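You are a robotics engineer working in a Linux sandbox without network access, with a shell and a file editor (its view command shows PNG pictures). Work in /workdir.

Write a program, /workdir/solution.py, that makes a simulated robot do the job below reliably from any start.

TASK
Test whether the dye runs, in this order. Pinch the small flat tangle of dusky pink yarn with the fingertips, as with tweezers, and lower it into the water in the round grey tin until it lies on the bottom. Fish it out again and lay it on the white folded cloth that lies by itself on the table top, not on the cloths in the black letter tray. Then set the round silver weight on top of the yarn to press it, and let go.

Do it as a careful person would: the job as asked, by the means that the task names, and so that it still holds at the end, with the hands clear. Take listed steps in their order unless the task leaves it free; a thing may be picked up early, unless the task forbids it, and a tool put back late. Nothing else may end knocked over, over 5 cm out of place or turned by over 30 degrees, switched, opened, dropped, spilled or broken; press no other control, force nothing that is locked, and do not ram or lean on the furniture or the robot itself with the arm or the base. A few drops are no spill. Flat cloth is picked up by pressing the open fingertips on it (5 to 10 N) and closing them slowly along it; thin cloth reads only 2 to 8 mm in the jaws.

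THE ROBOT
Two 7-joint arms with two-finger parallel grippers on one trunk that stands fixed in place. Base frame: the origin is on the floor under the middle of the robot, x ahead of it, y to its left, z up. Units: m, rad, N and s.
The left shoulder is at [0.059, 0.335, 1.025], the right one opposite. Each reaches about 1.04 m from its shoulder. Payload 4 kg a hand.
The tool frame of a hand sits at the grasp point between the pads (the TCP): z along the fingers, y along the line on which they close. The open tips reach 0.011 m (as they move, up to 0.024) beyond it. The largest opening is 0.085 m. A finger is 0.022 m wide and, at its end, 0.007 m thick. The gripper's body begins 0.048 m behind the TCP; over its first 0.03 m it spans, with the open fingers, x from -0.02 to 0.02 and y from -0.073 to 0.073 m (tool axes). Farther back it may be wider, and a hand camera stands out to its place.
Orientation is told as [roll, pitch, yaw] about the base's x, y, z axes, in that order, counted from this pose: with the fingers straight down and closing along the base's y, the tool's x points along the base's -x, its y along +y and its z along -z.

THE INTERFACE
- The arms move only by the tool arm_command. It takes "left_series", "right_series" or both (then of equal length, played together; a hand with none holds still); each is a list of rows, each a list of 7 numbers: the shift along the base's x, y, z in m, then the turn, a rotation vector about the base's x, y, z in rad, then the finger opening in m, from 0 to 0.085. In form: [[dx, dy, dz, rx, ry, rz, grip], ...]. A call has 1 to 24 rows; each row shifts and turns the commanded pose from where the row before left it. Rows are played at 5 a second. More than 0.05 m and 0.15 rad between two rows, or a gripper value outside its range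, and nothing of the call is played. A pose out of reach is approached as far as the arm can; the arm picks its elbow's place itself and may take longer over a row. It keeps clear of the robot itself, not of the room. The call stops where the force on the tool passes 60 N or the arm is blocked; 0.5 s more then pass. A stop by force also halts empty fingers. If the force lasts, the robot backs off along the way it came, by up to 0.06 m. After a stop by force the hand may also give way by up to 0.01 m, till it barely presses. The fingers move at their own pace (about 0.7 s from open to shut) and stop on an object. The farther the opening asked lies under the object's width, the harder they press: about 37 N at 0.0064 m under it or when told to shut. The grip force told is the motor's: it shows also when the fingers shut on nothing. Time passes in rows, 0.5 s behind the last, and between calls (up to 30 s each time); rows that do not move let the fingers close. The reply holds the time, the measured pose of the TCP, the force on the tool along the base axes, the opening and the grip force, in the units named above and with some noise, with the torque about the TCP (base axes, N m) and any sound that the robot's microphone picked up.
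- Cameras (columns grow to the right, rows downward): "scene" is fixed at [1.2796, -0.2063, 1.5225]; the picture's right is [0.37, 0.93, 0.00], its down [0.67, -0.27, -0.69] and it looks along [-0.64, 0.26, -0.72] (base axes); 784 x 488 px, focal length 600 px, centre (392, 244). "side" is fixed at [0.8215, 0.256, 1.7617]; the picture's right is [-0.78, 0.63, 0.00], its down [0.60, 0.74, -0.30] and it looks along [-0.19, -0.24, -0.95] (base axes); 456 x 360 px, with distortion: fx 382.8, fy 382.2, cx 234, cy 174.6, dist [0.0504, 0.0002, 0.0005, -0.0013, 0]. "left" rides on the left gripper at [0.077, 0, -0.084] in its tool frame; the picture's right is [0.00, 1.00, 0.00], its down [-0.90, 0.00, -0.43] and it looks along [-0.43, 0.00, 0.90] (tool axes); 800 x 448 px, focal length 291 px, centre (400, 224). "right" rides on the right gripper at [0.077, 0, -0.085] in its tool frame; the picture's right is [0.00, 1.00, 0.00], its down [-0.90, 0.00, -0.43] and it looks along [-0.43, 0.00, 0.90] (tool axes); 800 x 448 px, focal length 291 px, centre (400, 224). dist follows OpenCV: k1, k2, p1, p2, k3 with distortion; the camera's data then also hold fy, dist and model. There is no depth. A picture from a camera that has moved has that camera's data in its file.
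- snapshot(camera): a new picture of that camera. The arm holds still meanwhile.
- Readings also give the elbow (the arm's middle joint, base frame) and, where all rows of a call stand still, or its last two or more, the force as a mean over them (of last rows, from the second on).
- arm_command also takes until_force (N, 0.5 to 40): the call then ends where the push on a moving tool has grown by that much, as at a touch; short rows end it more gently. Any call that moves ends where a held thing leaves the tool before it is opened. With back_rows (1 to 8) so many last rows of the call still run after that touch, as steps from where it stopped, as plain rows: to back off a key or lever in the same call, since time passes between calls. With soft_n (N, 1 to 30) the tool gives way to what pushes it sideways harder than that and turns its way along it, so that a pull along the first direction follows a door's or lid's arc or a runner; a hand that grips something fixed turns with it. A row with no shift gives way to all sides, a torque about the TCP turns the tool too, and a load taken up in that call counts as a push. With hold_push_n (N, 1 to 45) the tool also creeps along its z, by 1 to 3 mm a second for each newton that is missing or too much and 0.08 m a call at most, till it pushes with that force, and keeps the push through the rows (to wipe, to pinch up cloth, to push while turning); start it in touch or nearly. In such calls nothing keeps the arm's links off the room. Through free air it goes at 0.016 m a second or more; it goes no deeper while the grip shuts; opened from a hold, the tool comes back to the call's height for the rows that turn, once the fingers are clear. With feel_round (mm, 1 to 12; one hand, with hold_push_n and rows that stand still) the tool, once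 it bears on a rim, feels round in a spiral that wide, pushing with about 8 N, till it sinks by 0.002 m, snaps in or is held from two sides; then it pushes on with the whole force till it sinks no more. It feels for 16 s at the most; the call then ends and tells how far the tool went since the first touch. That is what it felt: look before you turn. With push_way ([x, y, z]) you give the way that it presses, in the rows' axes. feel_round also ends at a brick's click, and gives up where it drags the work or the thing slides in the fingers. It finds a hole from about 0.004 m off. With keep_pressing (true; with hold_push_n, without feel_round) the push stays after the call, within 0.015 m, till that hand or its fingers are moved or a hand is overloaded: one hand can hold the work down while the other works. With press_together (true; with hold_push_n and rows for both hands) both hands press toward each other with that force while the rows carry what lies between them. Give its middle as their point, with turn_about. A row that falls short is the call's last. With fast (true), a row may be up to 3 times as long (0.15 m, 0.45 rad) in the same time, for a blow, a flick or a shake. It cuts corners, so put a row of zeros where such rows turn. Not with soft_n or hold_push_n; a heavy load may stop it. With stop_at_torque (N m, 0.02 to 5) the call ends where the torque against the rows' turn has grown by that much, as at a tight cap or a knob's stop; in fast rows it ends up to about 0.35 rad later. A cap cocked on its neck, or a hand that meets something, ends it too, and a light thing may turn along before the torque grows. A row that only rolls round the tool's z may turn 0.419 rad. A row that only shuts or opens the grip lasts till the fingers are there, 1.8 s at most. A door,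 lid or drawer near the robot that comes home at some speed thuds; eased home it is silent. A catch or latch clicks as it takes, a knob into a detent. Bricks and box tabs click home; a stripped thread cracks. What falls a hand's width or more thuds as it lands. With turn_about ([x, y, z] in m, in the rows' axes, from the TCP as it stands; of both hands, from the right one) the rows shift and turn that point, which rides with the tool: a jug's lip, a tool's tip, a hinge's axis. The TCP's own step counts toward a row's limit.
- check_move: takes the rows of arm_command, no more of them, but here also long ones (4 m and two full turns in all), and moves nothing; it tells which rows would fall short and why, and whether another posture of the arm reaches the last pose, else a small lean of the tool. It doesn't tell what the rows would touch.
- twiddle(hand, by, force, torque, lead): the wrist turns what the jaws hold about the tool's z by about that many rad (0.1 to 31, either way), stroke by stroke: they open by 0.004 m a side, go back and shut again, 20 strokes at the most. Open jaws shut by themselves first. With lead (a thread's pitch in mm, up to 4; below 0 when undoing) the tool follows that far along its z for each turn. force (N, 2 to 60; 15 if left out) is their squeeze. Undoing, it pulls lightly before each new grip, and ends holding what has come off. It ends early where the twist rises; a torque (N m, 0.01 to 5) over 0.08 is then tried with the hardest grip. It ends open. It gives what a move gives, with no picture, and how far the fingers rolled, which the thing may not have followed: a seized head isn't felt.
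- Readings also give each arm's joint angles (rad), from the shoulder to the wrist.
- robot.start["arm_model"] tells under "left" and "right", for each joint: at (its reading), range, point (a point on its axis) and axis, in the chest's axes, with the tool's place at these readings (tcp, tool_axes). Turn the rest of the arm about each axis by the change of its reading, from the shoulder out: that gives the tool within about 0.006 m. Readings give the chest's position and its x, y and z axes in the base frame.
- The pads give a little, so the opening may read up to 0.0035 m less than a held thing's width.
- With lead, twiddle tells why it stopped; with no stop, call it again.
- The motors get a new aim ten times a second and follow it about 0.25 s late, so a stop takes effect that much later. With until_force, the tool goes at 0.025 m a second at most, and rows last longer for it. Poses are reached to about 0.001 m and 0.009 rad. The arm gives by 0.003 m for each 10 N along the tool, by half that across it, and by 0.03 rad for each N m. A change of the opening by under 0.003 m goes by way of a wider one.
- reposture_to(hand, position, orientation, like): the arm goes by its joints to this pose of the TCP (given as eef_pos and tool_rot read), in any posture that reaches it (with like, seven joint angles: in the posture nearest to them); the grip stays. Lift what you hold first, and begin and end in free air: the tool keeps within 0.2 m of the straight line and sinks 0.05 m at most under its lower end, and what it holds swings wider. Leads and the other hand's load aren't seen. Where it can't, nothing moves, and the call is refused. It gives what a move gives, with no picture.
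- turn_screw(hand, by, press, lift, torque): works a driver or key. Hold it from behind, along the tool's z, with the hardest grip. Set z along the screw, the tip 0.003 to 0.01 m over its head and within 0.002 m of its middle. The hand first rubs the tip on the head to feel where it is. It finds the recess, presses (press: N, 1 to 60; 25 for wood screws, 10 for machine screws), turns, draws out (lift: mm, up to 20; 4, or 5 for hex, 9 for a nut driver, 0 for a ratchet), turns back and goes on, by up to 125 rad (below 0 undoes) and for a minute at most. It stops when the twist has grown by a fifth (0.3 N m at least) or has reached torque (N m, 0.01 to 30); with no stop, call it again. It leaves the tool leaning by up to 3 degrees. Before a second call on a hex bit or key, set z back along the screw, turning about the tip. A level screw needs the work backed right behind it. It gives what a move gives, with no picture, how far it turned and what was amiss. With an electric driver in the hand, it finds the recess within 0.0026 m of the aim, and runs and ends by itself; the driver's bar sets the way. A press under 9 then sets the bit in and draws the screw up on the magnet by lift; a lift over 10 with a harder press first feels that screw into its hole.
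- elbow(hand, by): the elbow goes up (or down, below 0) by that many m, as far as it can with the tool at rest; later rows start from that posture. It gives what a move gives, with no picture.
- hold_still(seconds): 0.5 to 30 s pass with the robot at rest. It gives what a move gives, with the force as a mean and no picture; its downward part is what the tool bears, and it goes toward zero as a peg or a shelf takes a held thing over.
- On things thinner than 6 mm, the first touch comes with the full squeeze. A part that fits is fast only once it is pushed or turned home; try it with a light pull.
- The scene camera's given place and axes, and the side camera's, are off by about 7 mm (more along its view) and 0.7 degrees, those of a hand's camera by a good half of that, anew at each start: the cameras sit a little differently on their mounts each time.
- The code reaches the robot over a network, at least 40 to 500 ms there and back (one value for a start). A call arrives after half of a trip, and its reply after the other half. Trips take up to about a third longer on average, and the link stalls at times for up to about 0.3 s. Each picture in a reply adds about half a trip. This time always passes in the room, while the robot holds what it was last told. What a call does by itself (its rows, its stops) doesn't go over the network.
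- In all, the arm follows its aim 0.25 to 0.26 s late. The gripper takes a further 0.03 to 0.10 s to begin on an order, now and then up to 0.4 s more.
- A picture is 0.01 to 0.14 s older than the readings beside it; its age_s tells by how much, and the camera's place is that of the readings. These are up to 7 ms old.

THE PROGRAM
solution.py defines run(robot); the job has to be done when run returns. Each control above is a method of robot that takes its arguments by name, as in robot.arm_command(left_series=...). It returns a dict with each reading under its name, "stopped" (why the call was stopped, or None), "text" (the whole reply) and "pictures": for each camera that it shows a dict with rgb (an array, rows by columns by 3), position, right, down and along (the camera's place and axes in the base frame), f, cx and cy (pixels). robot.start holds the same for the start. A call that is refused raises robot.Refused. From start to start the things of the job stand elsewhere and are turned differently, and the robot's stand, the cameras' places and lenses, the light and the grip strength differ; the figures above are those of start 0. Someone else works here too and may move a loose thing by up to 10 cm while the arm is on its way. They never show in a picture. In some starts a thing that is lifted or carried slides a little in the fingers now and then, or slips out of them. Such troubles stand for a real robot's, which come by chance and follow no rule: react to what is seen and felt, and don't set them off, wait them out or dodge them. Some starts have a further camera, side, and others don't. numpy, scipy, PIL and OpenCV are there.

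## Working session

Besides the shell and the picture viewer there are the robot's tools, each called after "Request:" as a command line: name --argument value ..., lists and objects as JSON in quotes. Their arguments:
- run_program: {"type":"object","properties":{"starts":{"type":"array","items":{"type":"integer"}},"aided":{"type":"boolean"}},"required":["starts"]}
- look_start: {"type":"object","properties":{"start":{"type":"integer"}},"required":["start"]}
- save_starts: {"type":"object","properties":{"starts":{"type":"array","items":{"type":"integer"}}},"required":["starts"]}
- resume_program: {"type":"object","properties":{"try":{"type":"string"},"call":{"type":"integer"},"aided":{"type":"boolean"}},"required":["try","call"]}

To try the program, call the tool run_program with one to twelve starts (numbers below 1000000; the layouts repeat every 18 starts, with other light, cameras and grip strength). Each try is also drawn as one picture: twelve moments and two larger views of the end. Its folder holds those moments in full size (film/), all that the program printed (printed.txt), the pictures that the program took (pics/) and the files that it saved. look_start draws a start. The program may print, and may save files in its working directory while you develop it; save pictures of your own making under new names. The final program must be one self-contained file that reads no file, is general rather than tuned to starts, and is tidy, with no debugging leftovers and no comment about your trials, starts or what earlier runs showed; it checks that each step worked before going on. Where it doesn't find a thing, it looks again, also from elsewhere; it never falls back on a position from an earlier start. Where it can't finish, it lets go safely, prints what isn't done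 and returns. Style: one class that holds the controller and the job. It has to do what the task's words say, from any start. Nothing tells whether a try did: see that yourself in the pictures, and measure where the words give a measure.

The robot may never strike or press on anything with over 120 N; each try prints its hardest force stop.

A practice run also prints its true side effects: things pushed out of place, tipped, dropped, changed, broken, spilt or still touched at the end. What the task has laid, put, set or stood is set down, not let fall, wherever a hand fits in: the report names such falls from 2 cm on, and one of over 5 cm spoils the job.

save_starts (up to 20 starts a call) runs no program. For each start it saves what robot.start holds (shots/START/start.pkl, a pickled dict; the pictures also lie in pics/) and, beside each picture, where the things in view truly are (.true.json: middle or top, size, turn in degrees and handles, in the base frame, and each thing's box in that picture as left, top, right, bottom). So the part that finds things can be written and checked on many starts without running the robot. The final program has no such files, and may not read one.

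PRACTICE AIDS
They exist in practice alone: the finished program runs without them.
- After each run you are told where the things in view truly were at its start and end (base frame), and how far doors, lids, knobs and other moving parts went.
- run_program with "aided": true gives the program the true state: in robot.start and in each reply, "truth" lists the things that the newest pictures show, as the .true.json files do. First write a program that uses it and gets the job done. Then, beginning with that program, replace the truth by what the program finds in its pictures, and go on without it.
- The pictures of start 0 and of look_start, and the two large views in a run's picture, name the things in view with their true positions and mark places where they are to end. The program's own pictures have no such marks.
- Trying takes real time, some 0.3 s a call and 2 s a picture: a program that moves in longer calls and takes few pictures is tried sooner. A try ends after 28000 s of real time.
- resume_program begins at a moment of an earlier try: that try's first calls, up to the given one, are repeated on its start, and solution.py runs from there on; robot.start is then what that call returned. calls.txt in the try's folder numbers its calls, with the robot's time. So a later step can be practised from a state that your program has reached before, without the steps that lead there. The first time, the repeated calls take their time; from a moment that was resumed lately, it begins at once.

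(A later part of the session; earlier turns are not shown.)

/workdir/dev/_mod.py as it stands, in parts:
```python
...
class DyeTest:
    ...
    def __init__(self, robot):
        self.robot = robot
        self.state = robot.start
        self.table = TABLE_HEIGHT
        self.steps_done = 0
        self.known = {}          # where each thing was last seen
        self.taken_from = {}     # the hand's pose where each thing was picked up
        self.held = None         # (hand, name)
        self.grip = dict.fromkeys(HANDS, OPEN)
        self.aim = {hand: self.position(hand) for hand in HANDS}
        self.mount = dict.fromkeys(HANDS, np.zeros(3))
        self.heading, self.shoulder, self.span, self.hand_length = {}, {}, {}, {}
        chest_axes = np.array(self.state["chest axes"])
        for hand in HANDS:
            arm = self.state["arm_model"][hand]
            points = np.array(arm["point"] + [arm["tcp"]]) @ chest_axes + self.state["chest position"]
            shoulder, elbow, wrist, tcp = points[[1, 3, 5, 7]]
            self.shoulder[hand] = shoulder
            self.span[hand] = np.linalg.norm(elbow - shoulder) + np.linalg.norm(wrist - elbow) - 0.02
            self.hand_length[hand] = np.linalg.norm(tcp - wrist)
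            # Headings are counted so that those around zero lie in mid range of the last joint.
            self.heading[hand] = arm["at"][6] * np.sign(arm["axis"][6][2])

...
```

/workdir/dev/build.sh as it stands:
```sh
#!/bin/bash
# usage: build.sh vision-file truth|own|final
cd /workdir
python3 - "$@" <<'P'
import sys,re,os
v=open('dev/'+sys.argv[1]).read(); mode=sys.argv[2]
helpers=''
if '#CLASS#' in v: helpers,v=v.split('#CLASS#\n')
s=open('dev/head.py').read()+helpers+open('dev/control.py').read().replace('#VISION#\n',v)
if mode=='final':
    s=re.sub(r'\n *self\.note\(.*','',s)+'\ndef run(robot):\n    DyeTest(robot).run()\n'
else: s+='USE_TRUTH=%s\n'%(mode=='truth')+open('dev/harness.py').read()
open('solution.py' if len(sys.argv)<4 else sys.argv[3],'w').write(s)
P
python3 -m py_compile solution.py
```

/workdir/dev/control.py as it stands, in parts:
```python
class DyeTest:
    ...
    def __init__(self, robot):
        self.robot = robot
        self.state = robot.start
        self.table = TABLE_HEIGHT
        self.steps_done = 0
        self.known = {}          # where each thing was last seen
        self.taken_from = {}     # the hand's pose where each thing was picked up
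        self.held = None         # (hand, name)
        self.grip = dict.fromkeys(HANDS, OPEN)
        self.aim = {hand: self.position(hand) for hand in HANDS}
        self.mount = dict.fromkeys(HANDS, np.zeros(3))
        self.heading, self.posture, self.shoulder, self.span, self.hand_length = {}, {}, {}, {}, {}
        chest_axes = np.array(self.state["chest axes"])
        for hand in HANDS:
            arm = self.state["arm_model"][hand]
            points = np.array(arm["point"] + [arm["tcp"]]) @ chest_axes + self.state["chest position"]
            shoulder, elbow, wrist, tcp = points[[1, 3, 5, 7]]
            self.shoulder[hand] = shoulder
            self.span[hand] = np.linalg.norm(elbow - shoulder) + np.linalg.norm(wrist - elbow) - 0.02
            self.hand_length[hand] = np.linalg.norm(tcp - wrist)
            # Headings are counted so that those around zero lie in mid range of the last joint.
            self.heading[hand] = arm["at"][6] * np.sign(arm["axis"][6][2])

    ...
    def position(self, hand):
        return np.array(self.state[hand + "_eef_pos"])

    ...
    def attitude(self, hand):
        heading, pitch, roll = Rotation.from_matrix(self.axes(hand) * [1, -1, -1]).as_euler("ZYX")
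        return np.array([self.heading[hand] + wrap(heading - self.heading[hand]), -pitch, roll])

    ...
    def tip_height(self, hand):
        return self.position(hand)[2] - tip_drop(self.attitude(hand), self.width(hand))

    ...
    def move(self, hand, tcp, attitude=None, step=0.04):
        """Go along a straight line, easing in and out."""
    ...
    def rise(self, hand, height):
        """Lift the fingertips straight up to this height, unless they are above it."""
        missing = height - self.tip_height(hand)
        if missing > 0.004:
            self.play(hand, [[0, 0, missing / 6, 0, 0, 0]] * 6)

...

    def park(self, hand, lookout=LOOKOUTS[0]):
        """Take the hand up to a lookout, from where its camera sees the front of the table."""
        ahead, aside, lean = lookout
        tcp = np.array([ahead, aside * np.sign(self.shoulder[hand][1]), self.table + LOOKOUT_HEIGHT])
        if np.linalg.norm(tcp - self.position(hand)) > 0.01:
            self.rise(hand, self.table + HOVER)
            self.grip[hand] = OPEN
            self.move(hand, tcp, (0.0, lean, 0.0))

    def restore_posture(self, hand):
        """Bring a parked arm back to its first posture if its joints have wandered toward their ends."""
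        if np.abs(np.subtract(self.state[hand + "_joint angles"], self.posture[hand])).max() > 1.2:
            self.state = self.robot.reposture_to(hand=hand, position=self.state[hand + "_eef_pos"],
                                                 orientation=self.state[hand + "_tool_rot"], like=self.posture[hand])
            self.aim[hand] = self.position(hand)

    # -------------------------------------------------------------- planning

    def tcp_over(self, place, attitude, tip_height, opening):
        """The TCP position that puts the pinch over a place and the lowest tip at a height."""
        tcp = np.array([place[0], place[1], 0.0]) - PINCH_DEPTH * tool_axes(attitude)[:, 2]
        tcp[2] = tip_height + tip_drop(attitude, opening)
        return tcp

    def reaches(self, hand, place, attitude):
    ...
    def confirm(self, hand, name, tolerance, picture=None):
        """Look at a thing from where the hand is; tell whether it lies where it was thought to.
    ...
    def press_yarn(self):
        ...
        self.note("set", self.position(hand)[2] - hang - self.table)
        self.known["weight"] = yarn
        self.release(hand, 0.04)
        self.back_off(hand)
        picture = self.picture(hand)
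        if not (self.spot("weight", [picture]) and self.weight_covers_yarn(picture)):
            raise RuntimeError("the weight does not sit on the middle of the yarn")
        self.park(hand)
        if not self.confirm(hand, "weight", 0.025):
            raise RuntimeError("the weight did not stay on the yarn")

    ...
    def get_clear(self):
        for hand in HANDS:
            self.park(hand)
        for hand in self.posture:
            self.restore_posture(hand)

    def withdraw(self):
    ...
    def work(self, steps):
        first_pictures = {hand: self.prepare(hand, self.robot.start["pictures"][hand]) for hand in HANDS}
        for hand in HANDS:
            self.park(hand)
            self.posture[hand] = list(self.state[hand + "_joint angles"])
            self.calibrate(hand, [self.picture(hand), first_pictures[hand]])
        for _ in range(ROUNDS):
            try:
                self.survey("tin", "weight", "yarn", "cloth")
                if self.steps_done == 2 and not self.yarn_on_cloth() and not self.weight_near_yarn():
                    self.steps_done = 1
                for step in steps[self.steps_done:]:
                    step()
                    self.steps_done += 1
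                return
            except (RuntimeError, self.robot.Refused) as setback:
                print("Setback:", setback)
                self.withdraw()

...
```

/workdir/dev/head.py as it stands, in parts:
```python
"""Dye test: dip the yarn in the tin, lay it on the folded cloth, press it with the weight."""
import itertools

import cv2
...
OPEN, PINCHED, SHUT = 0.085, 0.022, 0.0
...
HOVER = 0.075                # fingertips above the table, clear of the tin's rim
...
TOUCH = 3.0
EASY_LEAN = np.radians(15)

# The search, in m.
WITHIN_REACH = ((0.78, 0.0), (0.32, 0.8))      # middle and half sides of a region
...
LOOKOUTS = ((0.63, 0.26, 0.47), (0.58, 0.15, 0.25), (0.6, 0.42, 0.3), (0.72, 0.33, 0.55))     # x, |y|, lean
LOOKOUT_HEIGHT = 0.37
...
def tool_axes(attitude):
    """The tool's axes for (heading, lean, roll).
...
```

View /workdir/view/m.png

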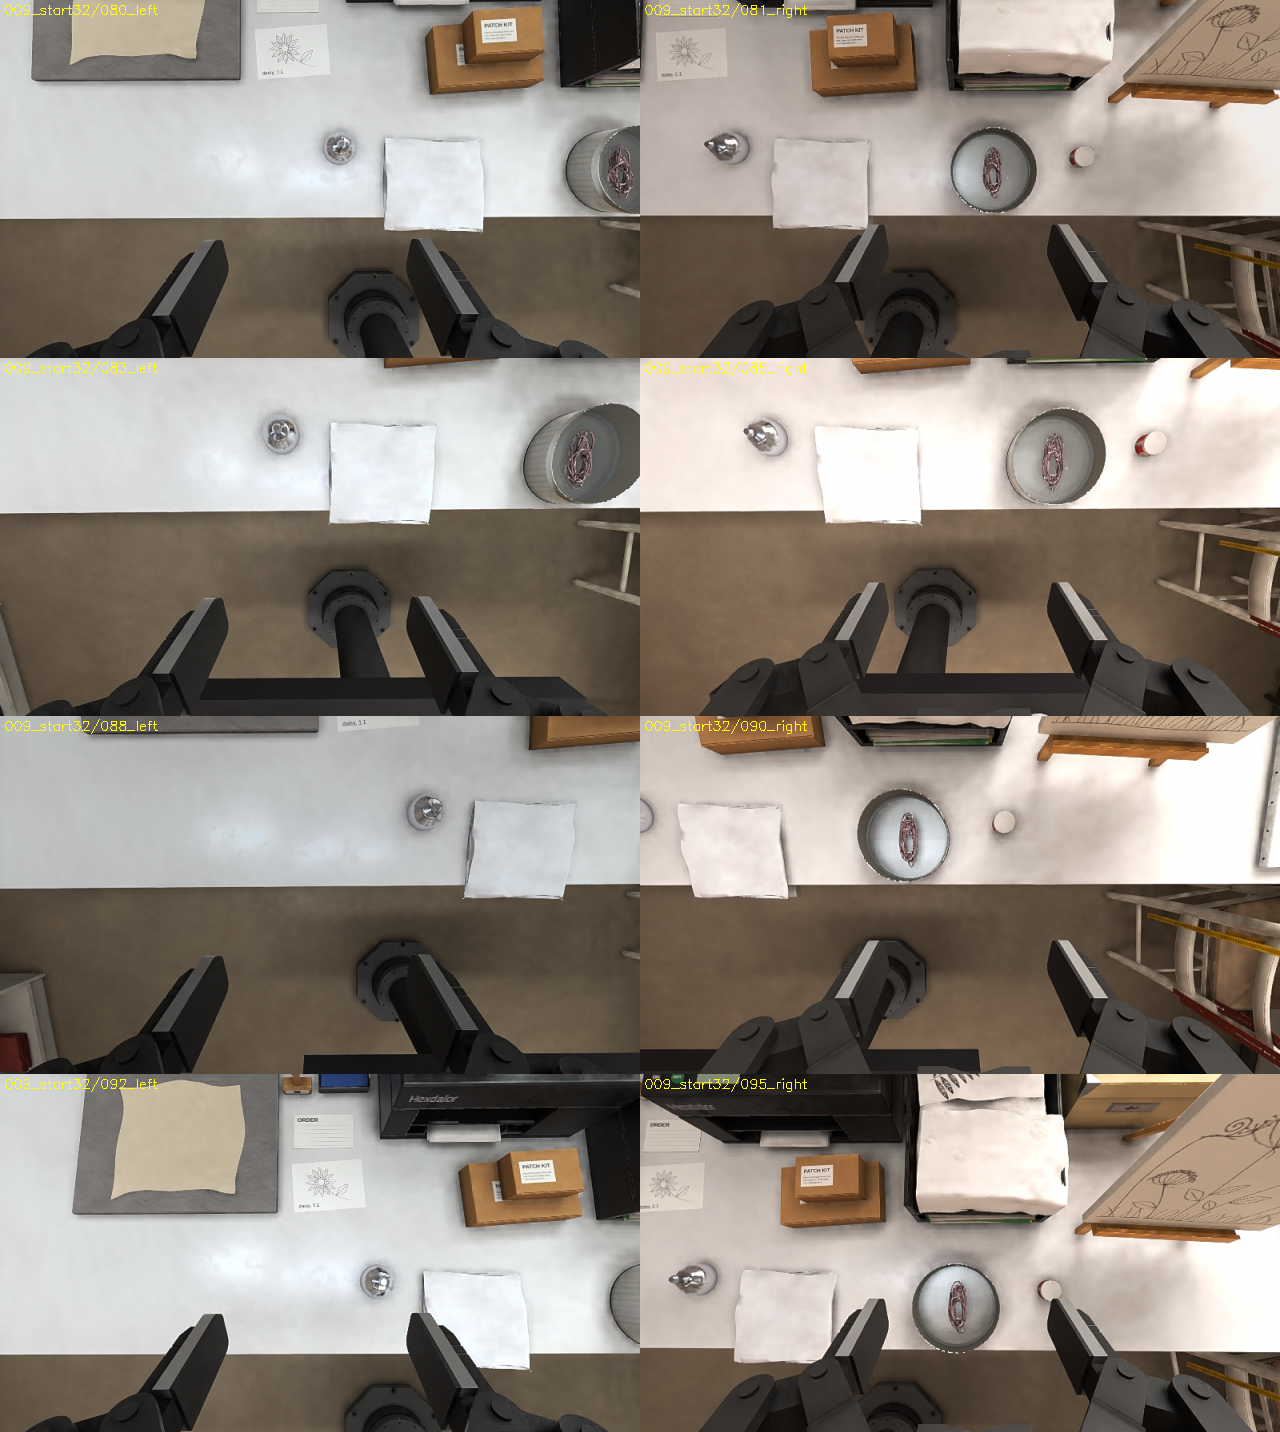

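Request:
run_program --starts '[32,36,37,38,39,40,41,42,43,44,45,46]' --aided true

```text
start 32: the program ran to its end; ended at 509 s after 218 calls; force stops 0; side effects: none; picture: runs/010_start32/film.png
truly, at the start (base frame, m): yarn tangle middle [0.687, -0.12, 0.746], turned 109.0 degrees; striped tin middle [0.691, -0.315, 0.767], turned -168.0 degrees; folded cotton middle [0.666, 0.036, 0.745], turned 89.0 degrees; pattern weight middle [0.74, 0.22, 0.766], turned 86.0 degrees
truly, at the end (base frame, m): yarn tangle middle [0.704, -0.321, 0.76], turned 89.0 degrees; striped tin middle [0.691, -0.315, 0.767], turned -168.0 degrees; folded cotton middle [0.666, 0.036, 0.745], turned 89.0 degrees; pattern weight middle [0.74, 0.22, 0.766], turned 86.0 degrees; calico piece middle [0.928, -0.375, 0.854], its own corners [[0.861, -0.25, 0.816], [0.86, -0.487, 0.806], [1.019, -0.494, 0.856], [1.026, -0.259, 0.86]], 78% lying open; pin pot middle [0.72, -0.5, 0.752], turned -90.0 degrees
Setback: the right hand did not reach its pose
Setback: the right hand did not reach its pose
Setback: the right hand did not reach its pose
Setback: the right hand did not reach its pose
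Setback: the right hand did not reach its pose
Setback: the right hand did not reach its pose
Setback: the right hand did not reach its pose
Setback: the right hand did not reach its pose
Setback: the right hand did not reach its pose
Setback: the right hand did not reach its pose
Not done: fishing it out and laying it on the cloth; setting the weight on it.

start 36: the program ran to its end; ended at 144 s after 65 calls; force stops 0; side effects: none; picture: runs/010_start36/film.png
truly, at the start (base frame, m): yarn tangle middle [0.749, -0.071, 0.746], turned 3.0 degrees; striped tin middle [0.741, -0.245, 0.767], turned -63.0 degrees; folded cotton middle [0.744, 0.109, 0.745], turned 4.0 degrees; pattern weight middle [0.778, 0.335, 0.766], turned 144.0 degrees
truly, at the end (base frame, m): yarn tangle middle [0.744, 0.11, 0.757], turned -51.0 degrees; striped tin middle [0.741, -0.245, 0.767], turned -63.0 degrees; folded cotton middle [0.744, 0.109, 0.745], turned 4.0 degrees; pattern weight middle [0.742, 0.111, 0.79], turned 126.0 degrees; pin pot middle [0.77, -0.45, 0.752], turned -90.0 degrees; calico piece middle [0.978, -0.326, 0.854], its own corners [[0.911, -0.2, 0.816], [0.91, -0.438, 0.806], [1.069, -0.444, 0.856], [1.076, -0.21, 0.86]], 78% lying open
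Done: the dipped yarn lies on the cloth under the weight.

start 37: the program ran to its end; ended at 127 s after 64 calls; force stops 0; side effects: none; picture: runs/010_start37/film.png
truly, at the start (base frame, m): yarn tangle middle [0.823, -0.11, 0.746], turned -140.0 degrees; striped tin middle [0.723, -0.299, 0.767], turned -169.0 degrees; folded cotton middle [0.77, 0.08, 0.745], turned -90.0 degrees; pattern weight middle [0.986, 0.192, 0.766], turned -83.0 degrees
truly, at the end (base frame, m): yarn tangle middle [0.778, 0.084, 0.757], turned -58.0 degrees; striped tin middle [0.723, -0.299, 0.767], turned -169.0 degrees; folded cotton middle [0.77, 0.08, 0.745], turned -90.0 degrees; pattern weight middle [0.775, 0.084, 0.79], turned -96.0 degrees; calico piece middle [0.978, -0.376, 0.854], its own corners [[0.911, -0.25, 0.816], [0.91, -0.488, 0.806], [1.069, -0.494, 0.856], [1.076, -0.26, 0.86]], 78% lying open
truly, parts that move: copy key slides from 0 (shut) to 2 (open) mm: -0 at the start, -0 to -0 on the way, -0 at the end; copier power key slides from 0 (shut) to 2 (open) mm: -0 at the start, -0 to -0 on the way, -0 at the end; copier lid turns from 0 (shut) to 80 (open) degrees: -0 at the start, -0 to -0 on the way, -0 at the end
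Done: the dipped yarn lies on the cloth under the weight.

start 38: the program ran to its end; ended at 139 s after 74 calls; force stops 0; side effects: none; picture: runs/010_start38/film.png
truly, at the start (base frame, m): yarn tangle middle [0.723, -0.062, 0.746], turned -109.0 degrees; striped tin middle [0.729, -0.236, 0.767], turned 20.0 degrees; folded cotton middle [0.7, 0.116, 0.745], turned -147.0 degrees; pattern weight middle [0.636, 0.418, 0.766], turned -17.0 degrees
truly, at the end (base frame, m): yarn tangle middle [0.705, 0.119, 0.757], turned -52.0 degrees; striped tin middle [0.729, -0.236, 0.767], turned 20.0 degrees; folded cotton middle [0.7, 0.116, 0.745], turned -147.0 degrees; pattern weight middle [0.704, 0.117, 0.789], turned -44.0 degrees; calico piece middle [0.928, -0.276, 0.854], its own corners [[0.861, -0.15, 0.816], [0.86, -0.387, 0.806], [1.019, -0.394, 0.856], [1.026, -0.16, 0.86]], 78% lying open; pin pot middle [0.72, -0.4, 0.752], turned -90.0 degrees; stitched canvas middle [0.873, -0.591, 0.949], turned -93.0 degrees; table easel middle [0.884, -0.579, 0.98], turned -90.0 degrees
Setback: the fingertips met something above the yarn's underside
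Done: the dipped yarn lies on the cloth under the weight.

start 39: the program ran to its end; ended at 131 s after 65 calls; force stops 0; side effects: none; picture: runs/010_start39/film.png
truly, at the start (base frame, m): yarn tangle middle [0.744, -0.05, 0.746], turned 170.0 degrees; striped tin middle [0.722, -0.253, 0.767], turned -104.0 degrees; folded cotton middle [0.678, 0.163, 0.745], turned 83.0 degrees; pattern weight middle [0.685, 0.375, 0.766], turned -116.0 degrees; pin pot middle [0.72, -0.4, 0.752], turned -90.0 degrees
truly, at the end (base frame, m): yarn tangle middle [0.679, 0.161, 0.757], turned 131.0 degrees; striped tin middle [0.722, -0.253, 0.767], turned -104.0 degrees; folded cotton middle [0.678, 0.163, 0.745], turned 83.0 degrees; pattern weight middle [0.682, 0.164, 0.79], turned -133.0 degrees; calico piece middle [0.928, -0.276, 0.854], its own corners [[0.861, -0.15, 0.816], [0.86, -0.387, 0.806], [1.019, -0.394, 0.856], [1.026, -0.16, 0.86]], 78% lying open; pin pot middle [0.72, -0.4, 0.752], turned -90.0 degrees; stitched canvas middle [0.873, -0.591, 0.949], turned -93.0 degrees; table easel middle [0.884, -0.579, 0.98], turned -90.0 degrees
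truly, parts that move: copy key slides from 0 (shut) to 2 (open) mm: -0 at the start, -0 to -0 on the way, -0 at the end; copier power key slides from 0 (shut) to 2 (open) mm: -0 at the start, -0 to -0 on the way, -0 at the end
Done: the dipped yarn lies on the cloth under the weight.

start 40: the program ran to its end; ended at 116 s after 62 calls; force stops 0; side effects: none; picture: runs/010_start40/film.png
truly, at the start (base frame, m): yarn tangle middle [0.811, -0.091, 0.746], turned -43.0 degrees; striped tin middle [0.762, -0.267, 0.767], turned -108.0 degrees; folded cotton middle [0.784, 0.108, 0.745], turned 95.0 degrees; pattern weight middle [0.79, 0.322, 0.766], turned -73.0 degrees; pin pot middle [0.77, -0.45, 0.752], turned -90.0 degrees
truly, at the end (base frame, m): yarn tangle middle [0.788, 0.108, 0.757], turned -57.0 degrees; striped tin middle [0.762, -0.267, 0.767], turned -108.0 degrees; folded cotton middle [0.784, 0.108, 0.745], turned 95.0 degrees; pattern weight middle [0.785, 0.108, 0.79], turned -89.0 degrees; pin pot middle [0.77, -0.45, 0.752], turned -90.0 degrees; calico piece middle [0.978, -0.326, 0.854], its own corners [[0.911, -0.2, 0.816], [0.91, -0.438, 0.806], [1.069, -0.444, 0.856], [1.076, -0.21, 0.86]], 78% lying open
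truly, parts that move: copy key slides from 0 (shut) to 2 (open) mm: -0 at the start, -0 to -0 on the way, -0 at the end; copier power key slides from 0 (shut) to 2 (open) mm: -0 at the start, -0 to -0 on the way, -0 at the end
Done: the dipped yarn lies on the cloth under the weight.

start 41: the program ran to its end; ended at 123 s after 64 calls; force stops 0; side effects: none; picture: runs/010_start41/film.png
truly, at the start (base frame, m): yarn tangle middle [0.768, -0.062, 0.746], turned -44.0 degrees; striped tin middle [0.685, -0.235, 0.767], turned 30.0 degrees; folded cotton middle [0.683, 0.107, 0.745], turned 179.0 degrees; pattern weight middle [0.775, 0.532, 0.766], turned 162.0 degrees
truly, at the end (base frame, m): yarn tangle middle [0.691, 0.112, 0.757], turned -49.0 degrees; striped tin middle [0.685, -0.235, 0.767], turned 30.0 degrees; folded cotton middle [0.683, 0.107, 0.745], turned 179.0 degrees; pattern weight middle [0.69, 0.112, 0.79], turned 126.0 degrees; calico piece middle [0.928, -0.325, 0.854], its own corners [[0.861, -0.2, 0.816], [0.86, -0.437, 0.806], [1.019, -0.444, 0.856], [1.026, -0.209, 0.86]], 78% lying open; pin pot middle [0.72, -0.45, 0.752], turned -90.0 degrees
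truly, parts that move: copy key slides from 0 (shut) to 2 (open) mm: -0 at the start, -0 to -0 on the way, -0 at the end; copier power key slides from 0 (shut) to 2 (open) mm: -0 at the start, -0 to -0 on the way, -0 at the end
Done: the dipped yarn lies on the cloth under the weight.

start 42: the program ran to its end; ended at 139 s after 65 calls; force stops 0; side effects: none; picture: runs/010_start42/film.png
truly, at the start (base frame, m): yarn tangle middle [0.801, -0.186, 0.746], turned 44.0 degrees; striped tin middle [0.724, -0.332, 0.767], turned -179.0 degrees; folded cotton middle [0.741, 0.145, 0.745], turned -91.0 degrees; pattern weight middle [0.743, 0.323, 0.766], turned -12.0 degrees
truly, at the end (base frame, m): yarn tangle middle [0.744, 0.147, 0.757], turned 127.0 degrees; striped tin middle [0.724, -0.332, 0.767], turned -179.0 degrees; folded cotton middle [0.741, 0.145, 0.745], turned -91.0 degrees; pattern weight middle [0.747, 0.149, 0.789], turned -26.0 degrees; pin pot middle [0.77, -0.45, 0.752], turned -90.0 degrees; calico piece middle [0.978, -0.326, 0.854], its own corners [[0.911, -0.2, 0.816], [0.91, -0.438, 0.806], [1.069, -0.444, 0.856], [1.076, -0.21, 0.86]], 78% lying open
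truly, parts that move: copy key slides from 0 (shut) to 2 (open) mm: -0 at the start, -0 to -0 on the way, -0 at the end; copier power key slides from 0 (shut) to 2 (open) mm: -0 at the start, -0 to -0 on the way, -0 at the end
Done: the dipped yarn lies on the cloth under the weight.

start 43: the program ran to its end; ended at 118 s after 63 calls; force stops 0; side effects: none; picture: runs/010_start43/film.png
truly, at the start (base frame, m): yarn tangle middle [0.683, -0.145, 0.746], turned 160.0 degrees; striped tin middle [0.683, -0.382, 0.767], turned -176.0 degrees; folded cotton middle [0.689, 0.046, 0.745], turned 17.0 degrees; pattern weight middle [0.676, 0.245, 0.766], turned 103.0 degrees
truly, at the end (base frame, m): yarn tangle middle [0.686, 0.047, 0.757], turned 127.0 degrees; striped tin middle [0.683, -0.382, 0.767], turned -176.0 degrees; folded cotton middle [0.689, 0.046, 0.745], turned 17.0 degrees; pattern weight middle [0.687, 0.047, 0.79], turned 87.0 degrees; calico piece middle [0.928, -0.376, 0.854], its own corners [[0.861, -0.25, 0.816], [0.86, -0.487, 0.806], [1.019, -0.494, 0.856], [1.026, -0.26, 0.86]], 78% lying open; pin pot middle [0.72, -0.5, 0.752], turned -90.0 degrees
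truly, parts that move: copy key slides from 0 (shut) to 2 (open) mm: -0 at the start, -0 to -0 on the way, -0 at the end; copier power key slides from 0 (shut) to 2 (open) mm: -0 at the start, -0 to -0 on the way, -0 at the end
Done: the dipped yarn lies on the cloth under the weight.

start 44: the program ran to its end; ended at 158 s after 77 calls; force stops 0; side effects: none; picture: runs/010_start44/film.png
truly, at the start (base frame, m): yarn tangle middle [0.795, -0.086, 0.746], turned 78.0 degrees; striped tin middle [0.714, -0.238, 0.767], turned -89.0 degrees; folded cotton middle [0.732, 0.186, 0.745], turned 175.0 degrees; pattern weight middle [0.867, 0.52, 0.766], turned 152.0 degrees
truly, at the end (base frame, m): yarn tangle middle [0.735, 0.188, 0.757], turned 129.0 degrees; striped tin middle [0.714, -0.238, 0.767], turned -89.0 degrees; folded cotton middle [0.732, 0.186, 0.745], turned 175.0 degrees; pattern weight middle [0.735, 0.194, 0.79], turned 123.0 degrees; pin pot middle [0.77, -0.45, 0.752], turned -90.0 degrees; calico piece middle [0.978, -0.326, 0.854], its own corners [[0.911, -0.2, 0.816], [0.91, -0.438, 0.806], [1.069, -0.444, 0.856], [1.076, -0.21, 0.86]], 78% lying open
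truly, parts that move: copy key slides from 0 (shut) to 2 (open) mm: -0 at the start, -0 to -0 on the way, -0 at the end; copier power key slides from 0 (shut) to 2 (open) mm: -0 at the start, -0 to -0 on the way, -0 at the end
Setback: the weight slipped out of the fingers
Done: the dipped yarn lies on the cloth under the weight.

start 45: the program ran to its end; ended at 142 s after 68 calls; force stops 0; side effects: none; picture: runs/010_start45/film.png
truly, at the start (base frame, m): yarn tangle middle [0.714, -0.058, 0.746], turned 110.0 degrees; striped tin middle [0.714, -0.287, 0.767], turned -120.0 degrees; folded cotton middle [0.72, 0.13, 0.745], turned -90.0 degrees; pattern weight middle [0.63, 0.344, 0.766], turned -95.0 degrees
truly, at the end (base frame, m): yarn tangle middle [0.722, 0.131, 0.757], turned 128.0 degrees; striped tin middle [0.714, -0.287, 0.767], turned -120.0 degrees; folded cotton middle [0.72, 0.13, 0.745], turned -90.0 degrees; pattern weight middle [0.723, 0.132, 0.79], turned -116.0 degrees; calico piece middle [0.928, -0.326, 0.854], its own corners [[0.861, -0.2, 0.816], [0.86, -0.437, 0.806], [1.019, -0.444, 0.856], [1.026, -0.21, 0.86]], 78% lying open; pin pot middle [0.72, -0.45, 0.752], turned -90.0 degrees
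truly, parts that move: copy key slides from 0 (shut) to 2 (open) mm: -0 at the start, -0 to -0 on the way, -0 at the end; copier power key slides from 0 (shut) to 2 (open) mm: -0 at the start, -0 to -0 on the way, -0 at the end
Done: the dipped yarn lies on the cloth under the weight.

start 46: the program ran to its end; ended at 122 s after 63 calls; force stops 0; side effects: none; picture: runs/010_start46/film.png
truly, at the start (base frame, m): yarn tangle middle [0.707, -0.065, 0.746], turned 61.0 degrees; striped tin middle [0.698, -0.302, 0.767], turned 32.0 degrees; folded cotton middle [0.72, 0.13, 0.745], turned -90.0 degrees; pattern weight middle [0.69, 0.296, 0.766], turned 30.0 degrees; pin pot middle [0.72, -0.45, 0.752], turned -90.0 degrees
truly, at the end (base frame, m): yarn tangle middle [0.721, 0.133, 0.757], turned 127.0 degrees; striped tin middle [0.698, -0.302, 0.767], turned 32.0 degrees; folded cotton middle [0.72, 0.13, 0.745], turned -90.0 degrees; pattern weight middle [0.723, 0.137, 0.79], turned 17.0 degrees; calico piece middle [0.928, -0.326, 0.854], its own corners [[0.861, -0.2, 0.816], [0.86, -0.437, 0.806], [1.019, -0.444, 0.856], [1.026, -0.21, 0.86]], 78% lying open; pin pot middle [0.72, -0.45, 0.752], turned -90.0 degrees
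truly, parts that move: copy key slides from 0 (shut) to 2 (open) mm: -0 at the start, -0 to -0 on the way, -0 at the end; copier power key slides from 0 (shut) to 2 (open) mm: -0 at the start, -0 to -0 on the way, -0 at the end
Done: the dipped yarn lies on the cloth under the weight.
```

```bash
cd /workdir/dev; python3 rep.py 010 | cut -c1-420; grep -v "^NOTE" ../runs/010_start32/trace.txt | sed 's/ F\[[^]]*\]//' | cut -c1-200 | sed -n 3,36p
```

```text
010_start32 t509.1 j2min -1.4 j1max 3.1 j3max 2.4 elb 1.09 bottom 0.0047 0.0 0.751 t1|r t77.3 nq[3.1,-1.3,1.6,1.3,1.5,1.4,-0.8] e1.13  SHORT ['row 15 (row 15: joint 1 at its end (1 is at the shoulder); short by 0.00|r t78.2 nq[3.1,-1.3,1.6,1.3,1.5,1.4,-0.8] e1.13  SHORT ['row 1 (row 1: joint 1 at its end (1 is at the shoulder); short by 0.003 |r t79.2 nq[3.1,-1.4,1.6,1.3,1.5,1.4,-0.8] e1.12  SHORT ['row 1 (row 1: joi
010_start36 t143.6 j2min 0.3 j1max 0.5 j3max 0.5 elb 1.14 !weight 1.91 err [ -1.9 -14.9] |bottom 0.0023 0.0 0.751 t3|set 0.0242|covers 0.0003 -0.0016 504 0|!weight 1.92 err [ 6.3 10.4] 
010_start37 t126.9 j2min 0.3 j1max 0.4 j3max 0.7 elb 1.12 bottom 0.0027 0.0 0.751 t2|set 0.0262|covers 0.0024 -0.0017 363 0
010_start38 t138.7 j2min 0.3 j1max 0.6 j3max 0.2 elb 1.17 !weight 1.62 err [-8.2 -9.6] |Setback: the fingertips met something above the yarn's underside|!weight 1.62 err [-8.1 -9.5] |bottom 0.0009 0.0 0.751 t0|set 0.0239|covers 0.0023 0.0009 443 0
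010_start39 t130.5 j2min 0.3 j1max 0.6 j3max 0.4 elb 1.15 bottom 0.0004 0.0 0.751 t1|set 0.0239|covers -0.0008 -0.0005 465 0
010_start40 t115.3 j2min 0.3 j1max 0.5 j3max 0.4 elb 1.15 bottom 0.0018 0.0 0.751 t0|set 0.0234|covers 0.0015 -0.0005 416 0
010_start41 t122.5 j2min 0.3 j1max 0.6 j3max 0.2 elb 1.18 bottom 0.0011 0.0 0.751 t0|set 0.0237|covers 0.0005 -0.0017 443 0|!weight 2.12 err [12.4  5.2] 
010_start42 t138.1 j2min 0.3 j1max 0.5 j3max 0.6 elb 1.15 !weight 2.09 err [-12.3  -6.9] |tin:1.13|bottom 0.0003 0.0 0.751 t1|set 0.024|covers 0.0003 -0.0005 366 0
010_start43 t117.9 j2min 0.3 j1max 0.4 j3max 0.6 elb 1.22 bottom 0.0005 0.0 0.751 t1|set 0.0239|covers 0.0017 0.001 447 0
010_start44 t157.1 j2min 0.3 j1max 0.6 j3max 0.3 elb 1.15 bottom 0.0024 0.0 0.751 t2|Setback: the weight slipped out of the fingers|set 0.0233|covers 0.0 -0.0036 392 0
010_start45 t141.3 j2min 0.3 j1max 0.6 j3max 0.2 elb 1.16 !weight 2.10 err [ -3.1 -14.1] |bottom 0.0009 0.0 0.751 t1|!weight 2.10 err [  3.6 -17.8] |set 0.0239|covers 0.0018 0.001 473 0|!weight 2.03 err [11.3 -3.3] 
010_start46 t122.2 j2min 0.3 j1max 0.5 j3max 0.6 elb 1.15 bottom 0.0012 0.0 0.751 t1|set 0.0238|covers 0.0 -0.0012 422 0
r t13.5 n24  [0.5945, -0.2575, 1.1099] w0.0850 g0 q[2.6,-0.3,2.3,1.4,0.1,1.1,0.3] e1.42  
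r t15.4 n6  [0.6301, -0.2603, 1.1088] w0.0850 g0 q[2.7,-0.4,2.4,1.4,0.4,1.0,-0.4] e1.42  
r t25.6 n12  [0.6846, -0.122, 0.8376] w0.0850 g0 q[3.0,-1.0,2.4,1.3,0.9,0.9,-0.6] e1.27  
r t27.8 n5  [0.6842, -0.1208, 0.8368] w0.0545 g0 q[3.0,-1.0,2.4,1.3,0.8,0.9,-0.5] e1.27  
r t32.7 n24 3.0 [0.6843, -0.1216, 0.7623] w0.0545 g0 q[3.1,-1.1,2.4,1.4,1.0,0.8,-0.6] e1.22 stopped in row 21 (right hand): touch 
r t33.7 n1  [0.6846, -0.1215, 0.7656] w0.0545 g0 q[3.1,-1.1,2.4,1.4,1.0,0.8,-0.6] e1.23  
r t35.5 n1  [0.6845, -0.1211, 0.7661] w0.0223 g30 q[3.1,-1.1,2.4,1.4,1.0,0.8,-0.6] e1.23  
r t38.7 n6  [0.684, -0.1215, 0.8423] w0.0223 g30 q[3.0,-1.0,2.3,1.3,0.9,0.9,-0.6] e1.26  
r t41.9 n12  [0.6504, -0.3171, 0.8402] w0.0205 g29 q[2.7,-0.8,2.4,1.6,0.9,0.8,-0.6] e1.31  
r t44.0 n5  [0.6844, -0.3151, 0.8399] w0.0205 g30 q[2.7,-0.9,2.3,1.5,0.9,0.8,-0.6] e1.29  
r t48.5 n22 3.0 [0.6855, -0.3146, 0.7746] w0.0201 g30 q[2.7,-1.0,2.4,1.5,0.9,0.7,-0.7] e1.26 stopped in row 19 (right hand): touch 
r t53.6 n1  [0.6857, -0.3147, 0.7746] w0.0529 g0 q[2.7,-1.0,2.4,1.5,0.9,0.7,-0.7] e1.26  
r t55.6 n6  [0.6849, -0.3144, 0.8546] w0.0529 g0 q[2.7,-0.9,2.3,1.4,0.9,0.9,-0.6] e1.29  
r t57.6 n6  [0.654, -0.3147, 0.8905] w0.0852 g0 q[2.6,-0.8,2.3,1.5,0.8,0.9,-0.6] e1.32  
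r t60.0 n6  [0.6876, -0.3146, 0.8392] w0.0852 g0 q[2.7,-0.9,2.4,1.5,0.9,0.8,-0.6] e1.29  
r t62.2 n5  [0.6882, -0.3143, 0.8386] w0.0541 g0 q[2.7,-0.9,2.3,1.4,0.9,0.9,-0.6] e1.28  
r t66.1 n16 3.0 [0.6873, -0.3141, 0.7769] w0.0541 g0 q[2.8,-1.0,2.4,1.5,0.9,0.7,-0.7] e1.26  
r t68.0 n1  [0.6874, -0.3141, 0.7776] w0.0227 g29 q[2.8,-1.0,2.4,1.5,0.9,0.7,-0.7] e1.26  
r t71.1 n6  [0.6875, -0.3158, 0.8414] w0.0227 g30 q[2.7,-0.9,2.3,1.4,0.9,0.9,-0.6] e1.28  
r t77.3 n18  [0.6372, -0.0152, 0.8411] w0.0220 g29 q[3.1,-1.3,1.6,1.3,1.5,1.4,-0.8] e1.13  SHORT ['row 15 (row 15: joint 1 at its end (1 is at the shoulder); short by 0.003 m and 0.0 rad)']
r t78.2 n5  [0.6375, -0.0143, 0.8408] w0.0220 g30 q[3.1,-1.3,1.6,1.3,1.5,1.4,-0.8] e1.13  SHORT ['row 1 (row 1: joint 1 at its end (1 is at the shoulder); short by 0.003 m and 0.0 rad)']
r t79.2 n5  [0.637, -0.0145, 0.8413] w0.0220 g30 q[3.1,-1.4,1.6,1.3,1.5,1.4,-0.8] e1.12  SHORT ['row 1 (row 1: joint 1 at its end (1 is at the shoulder); short by 0.003 m and 0.0 rad)']
PRINT Setback: the right hand did not reach its pose
r t83.3 n17  [0.6868, -0.3152, 0.8536] w0.0218 g29 q[2.5,-1.3,1.6,1.5,1.5,1.4,-0.9] e1.14  
r t85.1 n5  [0.6855, -0.3149, 0.8531] w0.0218 g30 q[2.5,-1.3,1.6,1.5,1.5,1.4,-0.9] e1.14  
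r t90.4 n23 3.0 [0.6863, -0.3156, 0.7702] w0.0218 g29 q[2.5,-1.4,1.7,1.5,1.6,1.3,-0.9] e1.09 stopped in row 23 (right hand): touch 
r t91.7 n1  [0.6864, -0.3156, 0.7701] w0.0508 g0 q[2.5,-1.4,1.7,1.5,1.6,1.3,-0.9] e1.09  
r t93.7 n6  [0.6847, -0.3147, 0.8396] w0.0508 g0 q[2.5,-1.3,1.6,1.5,1.5,1.4,-0.9] e1.13  
r t96.9 n12  [0.6298, -0.26, 1.1101] w0.0853 g0 q[2.5,-0.9,1.3,1.4,1.3,1.6,-0.9] e1.28  
r t106.5 n12  [0.6905, -0.3159, 0.8385] w0.0853 g0 q[2.5,-1.3,1.6,1.4,1.5,1.4,-0.9] e1.13  
r t109.2 n5  [0.6881, -0.3154, 0.8369] w0.0544 g0 q[2.5,-1.3,1.6,1.5,1.5,1.4,-0.9] e1.13  
r t113.1 n16 3.0 [0.6861, -0.3162, 0.7758] w0.0544 g0 q[2.5,-1.4,1.7,1.5,1.6,1.3,-1.0] e1.09  
r t115.5 n1  [0.6864, -0.316, 0.777] w0.0230 g28 q[2.5,-1.4,1.7,1.5,1.6,1.3,-0.9] e1.09  
r t118.7 n6  [0.6858, -0.3148, 0.8415] w0.0230 g28 q[2.5,-1.3,1.6,1.5,1.5,1.4,-0.9] e1.13  
```

```bash
cd /workdir/dev; python3 - <<'E'
import pickle,glob,numpy as np
for f in sorted(glob.glob('/workdir/runs/0[01]*/log.pkl')):
    s=pickle.load(open(f,'rb'))['start']; r,l=np.array(s['right_joint angles']),np.array(s['left_joint angles'])
    odd=min(r[1],l[1])<0.15 or max(abs(r[[0,2,4]]).max(),abs(l[[0,2,4]]).max())>1.6 or min(r[6],l[6])<2
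    if odd: print(f.split('/')[-2],r.round(2),l.round(2),s['right_eef_pos'],s['right_tool_rot'])
E
```

```text
Traceback (most recent call last):
  File "<stdin>", line 3, in <module>
TypeError: list indices must be integers or slices, not str
```

Request:
save_starts --starts '[50,68,86,104,122,140,158,176,1001,1002,1003,1004,1005,1006,1007,1008,1009,1010,1011,1012]'

```text
shots/50: start.pkl, pics/000_scene.true.json, pics/000_right.true.json, pics/000_left.true.json, pics/000_side.true.json
shots/68: start.pkl, pics/000_scene.true.json, pics/000_right.true.json, pics/000_left.true.json, pics/000_side.true.json
shots/86: start.pkl, pics/000_scene.true.json, pics/000_right.true.json, pics/000_left.true.json, pics/000_side.true.json
shots/104: start.pkl, pics/000_scene.true.json, pics/000_right.true.json, pics/000_left.true.json, pics/000_side.true.json
shots/122: start.pkl, pics/000_scene.true.json, pics/000_right.true.json, pics/000_left.true.json, pics/000_side.true.json
shots/140: start.pkl, pics/000_scene.true.json, pics/000_right.true.json, pics/000_left.true.json, pics/000_side.true.json
shots/158: start.pkl, pics/000_scene.true.json, pics/000_right.true.json, pics/000_left.true.json, pics/000_side.true.json
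shots/176: start.pkl, pics/000_scene.true.json, pics/000_right.true.json, pics/000_left.true.json, pics/000_side.true.json
shots/1001: start.pkl, pics/000_scene.true.json, pics/000_right.true.json, pics/000_left.true.json, pics/000_side.true.json
shots/1002: start.pkl, pics/000_scene.true.json, pics/000_right.true.json, pics/000_left.true.json, pics/000_side.true.json
shots/1003: start.pkl, pics/000_scene.true.json, pics/000_right.true.json, pics/000_left.true.json, pics/000_side.true.json
shots/1004: start.pkl, pics/000_scene.true.json, pics/000_right.true.json, pics/000_left.true.json, pics/000_side.true.json
shots/1005: start.pkl, pics/000_scene.true.json, pics/000_right.true.json, pics/000_left.true.json, pics/000_side.true.json
shots/1006: start.pkl, pics/000_scene.true.json, pics/000_right.true.json, pics/000_left.true.json, pics/000_side.true.json
shots/1007: start.pkl, pics/000_scene.true.json, pics/000_right.true.json, pics/000_left.true.json, pics/000_side.true.json
shots/1008: start.pkl, pics/000_scene.true.json, pics/000_right.true.json, pics/000_left.true.json, pics/000_side.true.json
shots/1009: start.pkl, pics/000_scene.true.json, pics/000_right.true.json, pics/000_left.true.json, pics/000_side.true.json
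shots/1010: start.pkl, pics/000_scene.true.json, pics/000_right.true.json, pics/000_left.true.json, pics/000_side.true.json
shots/1011: start.pkl, pics/000_scene.true.json, pics/000_right.true.json, pics/000_left.true.json, pics/000_side.true.json
shots/1012: start.pkl, pics/000_scene.true.json, pics/000_right.true.json, pics/000_left.true.json, pics/000_side.true.json
```

```bash
cd /workdir/dev; python3 - <<'E'
import pickle,glob,numpy as np
S=[]
for f in sorted(glob.glob('/workdir/runs/0*/log.pkl')):
    d=pickle.load(open(f,'rb'))
    if isinstance(d,dict) and 'start' in d: S.append((f.split('/')[-2],{k:v for k,v in d['start'].items() if k!='pictures'}))
for f in sorted(glob.glob('/workdir/shots/*/start.pkl')):
    S.append((f.split('/')[-2],{k:v for k,v in pickle.load(open(f,'rb')).items() if k!='pictures'}))
print(len(S)); A=[]
for n,s in S:
    r,l=np.array(s['right_joint angles']),np.array(s['left_joint angles']); A.append([*r,*l,*s['right_eef_pos'],*s['left_eef_pos'],*s['right_tool_rot'],*s['left_tool_rot'],s['left_width'],s['right_width']])
    odd=min(r[1],l[1])<0.15 or max(abs(r[[0,2,4]]).max(),abs(l[[0,2,4]]).max())>1.6 or min(r[6],l[6])<2
    if odd: print(n,r.round(2),l.round(2),s['right_eef_pos'],s['right_tool_rot'])
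A=np.array(A); print(A.min(0).round(2)); print(A.max(0).round(2))
E
```

```text
70
007_start23 [ 0.05  0.32 -0.6   1.33  0.18  1.54  2.51] [ 0.04  0.11 -0.29  1.54  0.03  1.5   2.82] [0.4387, -0.1379, 1.1082] [0.0, 0.0, 0.0]
007_start32 [ 2.22 -0.48  1.38  1.59  0.48  1.64  2.32] [ 0.07  0.35 -0.59  1.46  0.2   1.39  2.48] [0.3917, -0.2411, 1.1147] [0.0, 0.001, 0.0]
010_start32 [ 2.22 -0.48  1.38  1.59  0.48  1.64  2.32] [ 0.07  0.35 -0.59  1.46  0.2   1.39  2.48] [0.3917, -0.2411, 1.1147] [0.0, 0.001, 0.0]
122 [-0.91  0.67 -1.62  1.64  0.67  1.55  2.4 ] [ 0.13  0.37 -0.56  1.4   0.2   1.42  2.46] [0.4365, -0.324, 1.046] [0.0, 0.0, 0.0]
158 [ 0.82  0.48  1.24  1.6  -0.46  1.39 -2.67] [ 0.11  0.39 -0.59  1.47  0.22  1.35  2.43] [0.4811, -0.3255, 1.0269] [0.0, 0.0, 0.0]
176 [ 2.14 -0.65  1.44  1.65  0.65  1.59  2.42] [ 0.11  0.34 -0.52  1.47  0.17  1.38  2.51] [0.4362, -0.3244, 1.0633] [0.0, -0.002, -0.002]
[-0.91 -0.65 -1.62  1.31 -0.46  1.32 -2.67 -0.56  0.11 -1.27  1.02  0.03
  1.27  2.34  0.39 -0.35  1.01  0.4   0.07  1.01  0.   -0.   -0.   -0.
 -0.   -0.    0.08  0.08]
[ 2.22  0.68  1.44  1.65  0.67  1.64  2.62  0.33  0.7  -0.29  1.56  0.48
  1.6   2.86  0.54 -0.11  1.12  0.54  0.33  1.12  0.    0.    0.    0.
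  0.    0.    0.09  0.09]
```

```bash
cd /workdir/dev; python3 - <<'E'
s=open('control.py').read()
a=s.index("    def park("); b=s.index("    # -------------------------------------------------------------- planning")
s=s[:a]+'''    def park(self, hand, lookout=LOOKOUTS[0]):
        """Take the hand up to a lookout, from where its camera sees the front of the table."""
        ahead, aside, lean = lookout
        tcp = np.array([ahead, aside * np.sign(self.shoulder[hand][1]), self.table + LOOKOUT_HEIGHT])
        if self.tip_height(hand) > self.table + 0.2:
            self.untwist(hand, tcp, (0.0, lean, 0.0))
        if np.linalg.norm(tcp - self.position(hand)) > 0.01:
            self.rise(hand, self.table + HOVER)
            self.grip[hand] = OPEN
            self.move(hand, tcp, (0.0, lean, 0.0))

    def untwist(self, hand, tcp, attitude):
        """If the arm is mirrored or twisted, go by its joints to this pose, in the plain posture."""
        joints = np.array(self.state[hand + "_joint angles"])
        if joints[1] < 0 or np.abs(joints[[0, 2, 4]]).max() > 1.5:
            orientation = Rotation.from_matrix(tool_axes(attitude) * [-1, 1, -1]).as_euler("xyz")
            with contextlib.suppress(self.robot.Refused):
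                self.state = self.robot.reposture_to(hand=hand, position=tcp.tolist(),
                                                     orientation=orientation.tolist(), like=PLAIN_POSTURE)
                self.aim[hand], self.heading[hand] = self.position(hand), attitude[0]

'''+s[b:]
s=s.replace('''        self.heading, self.posture, self.shoulder, self.span, self.hand_length = {}, {}, {}, {}, {}
''','''        self.heading, self.shoulder, self.span, self.hand_length = {}, {}, {}, {}
''').replace('''            self.posture[hand] = list(self.state[hand + "_joint angles"])
''','').replace('''        for hand in self.posture:
            self.restore_posture(hand)
''','').replace('self.confirm(hand, "weight", 0.025)','self.confirm(hand, "weight", 0.03)')
open('control.py','w').write(s)
h=open('head.py').read()
h=h.replace("import itertools\n","import contextlib\nimport itertools\n").replace("EASY_LEAN = np.radians(15)\n","EASY_LEAN = np.radians(15)\nPLAIN_POSTURE = [0.0, 0.3, 0.0, 1.4, 0.0, 1.0, 0.0]      # elbow up, every roll joint in mid range\n")
open('head.py','w').write(h)
E
./build.sh vision1.py own
```

```text
(no output)
```

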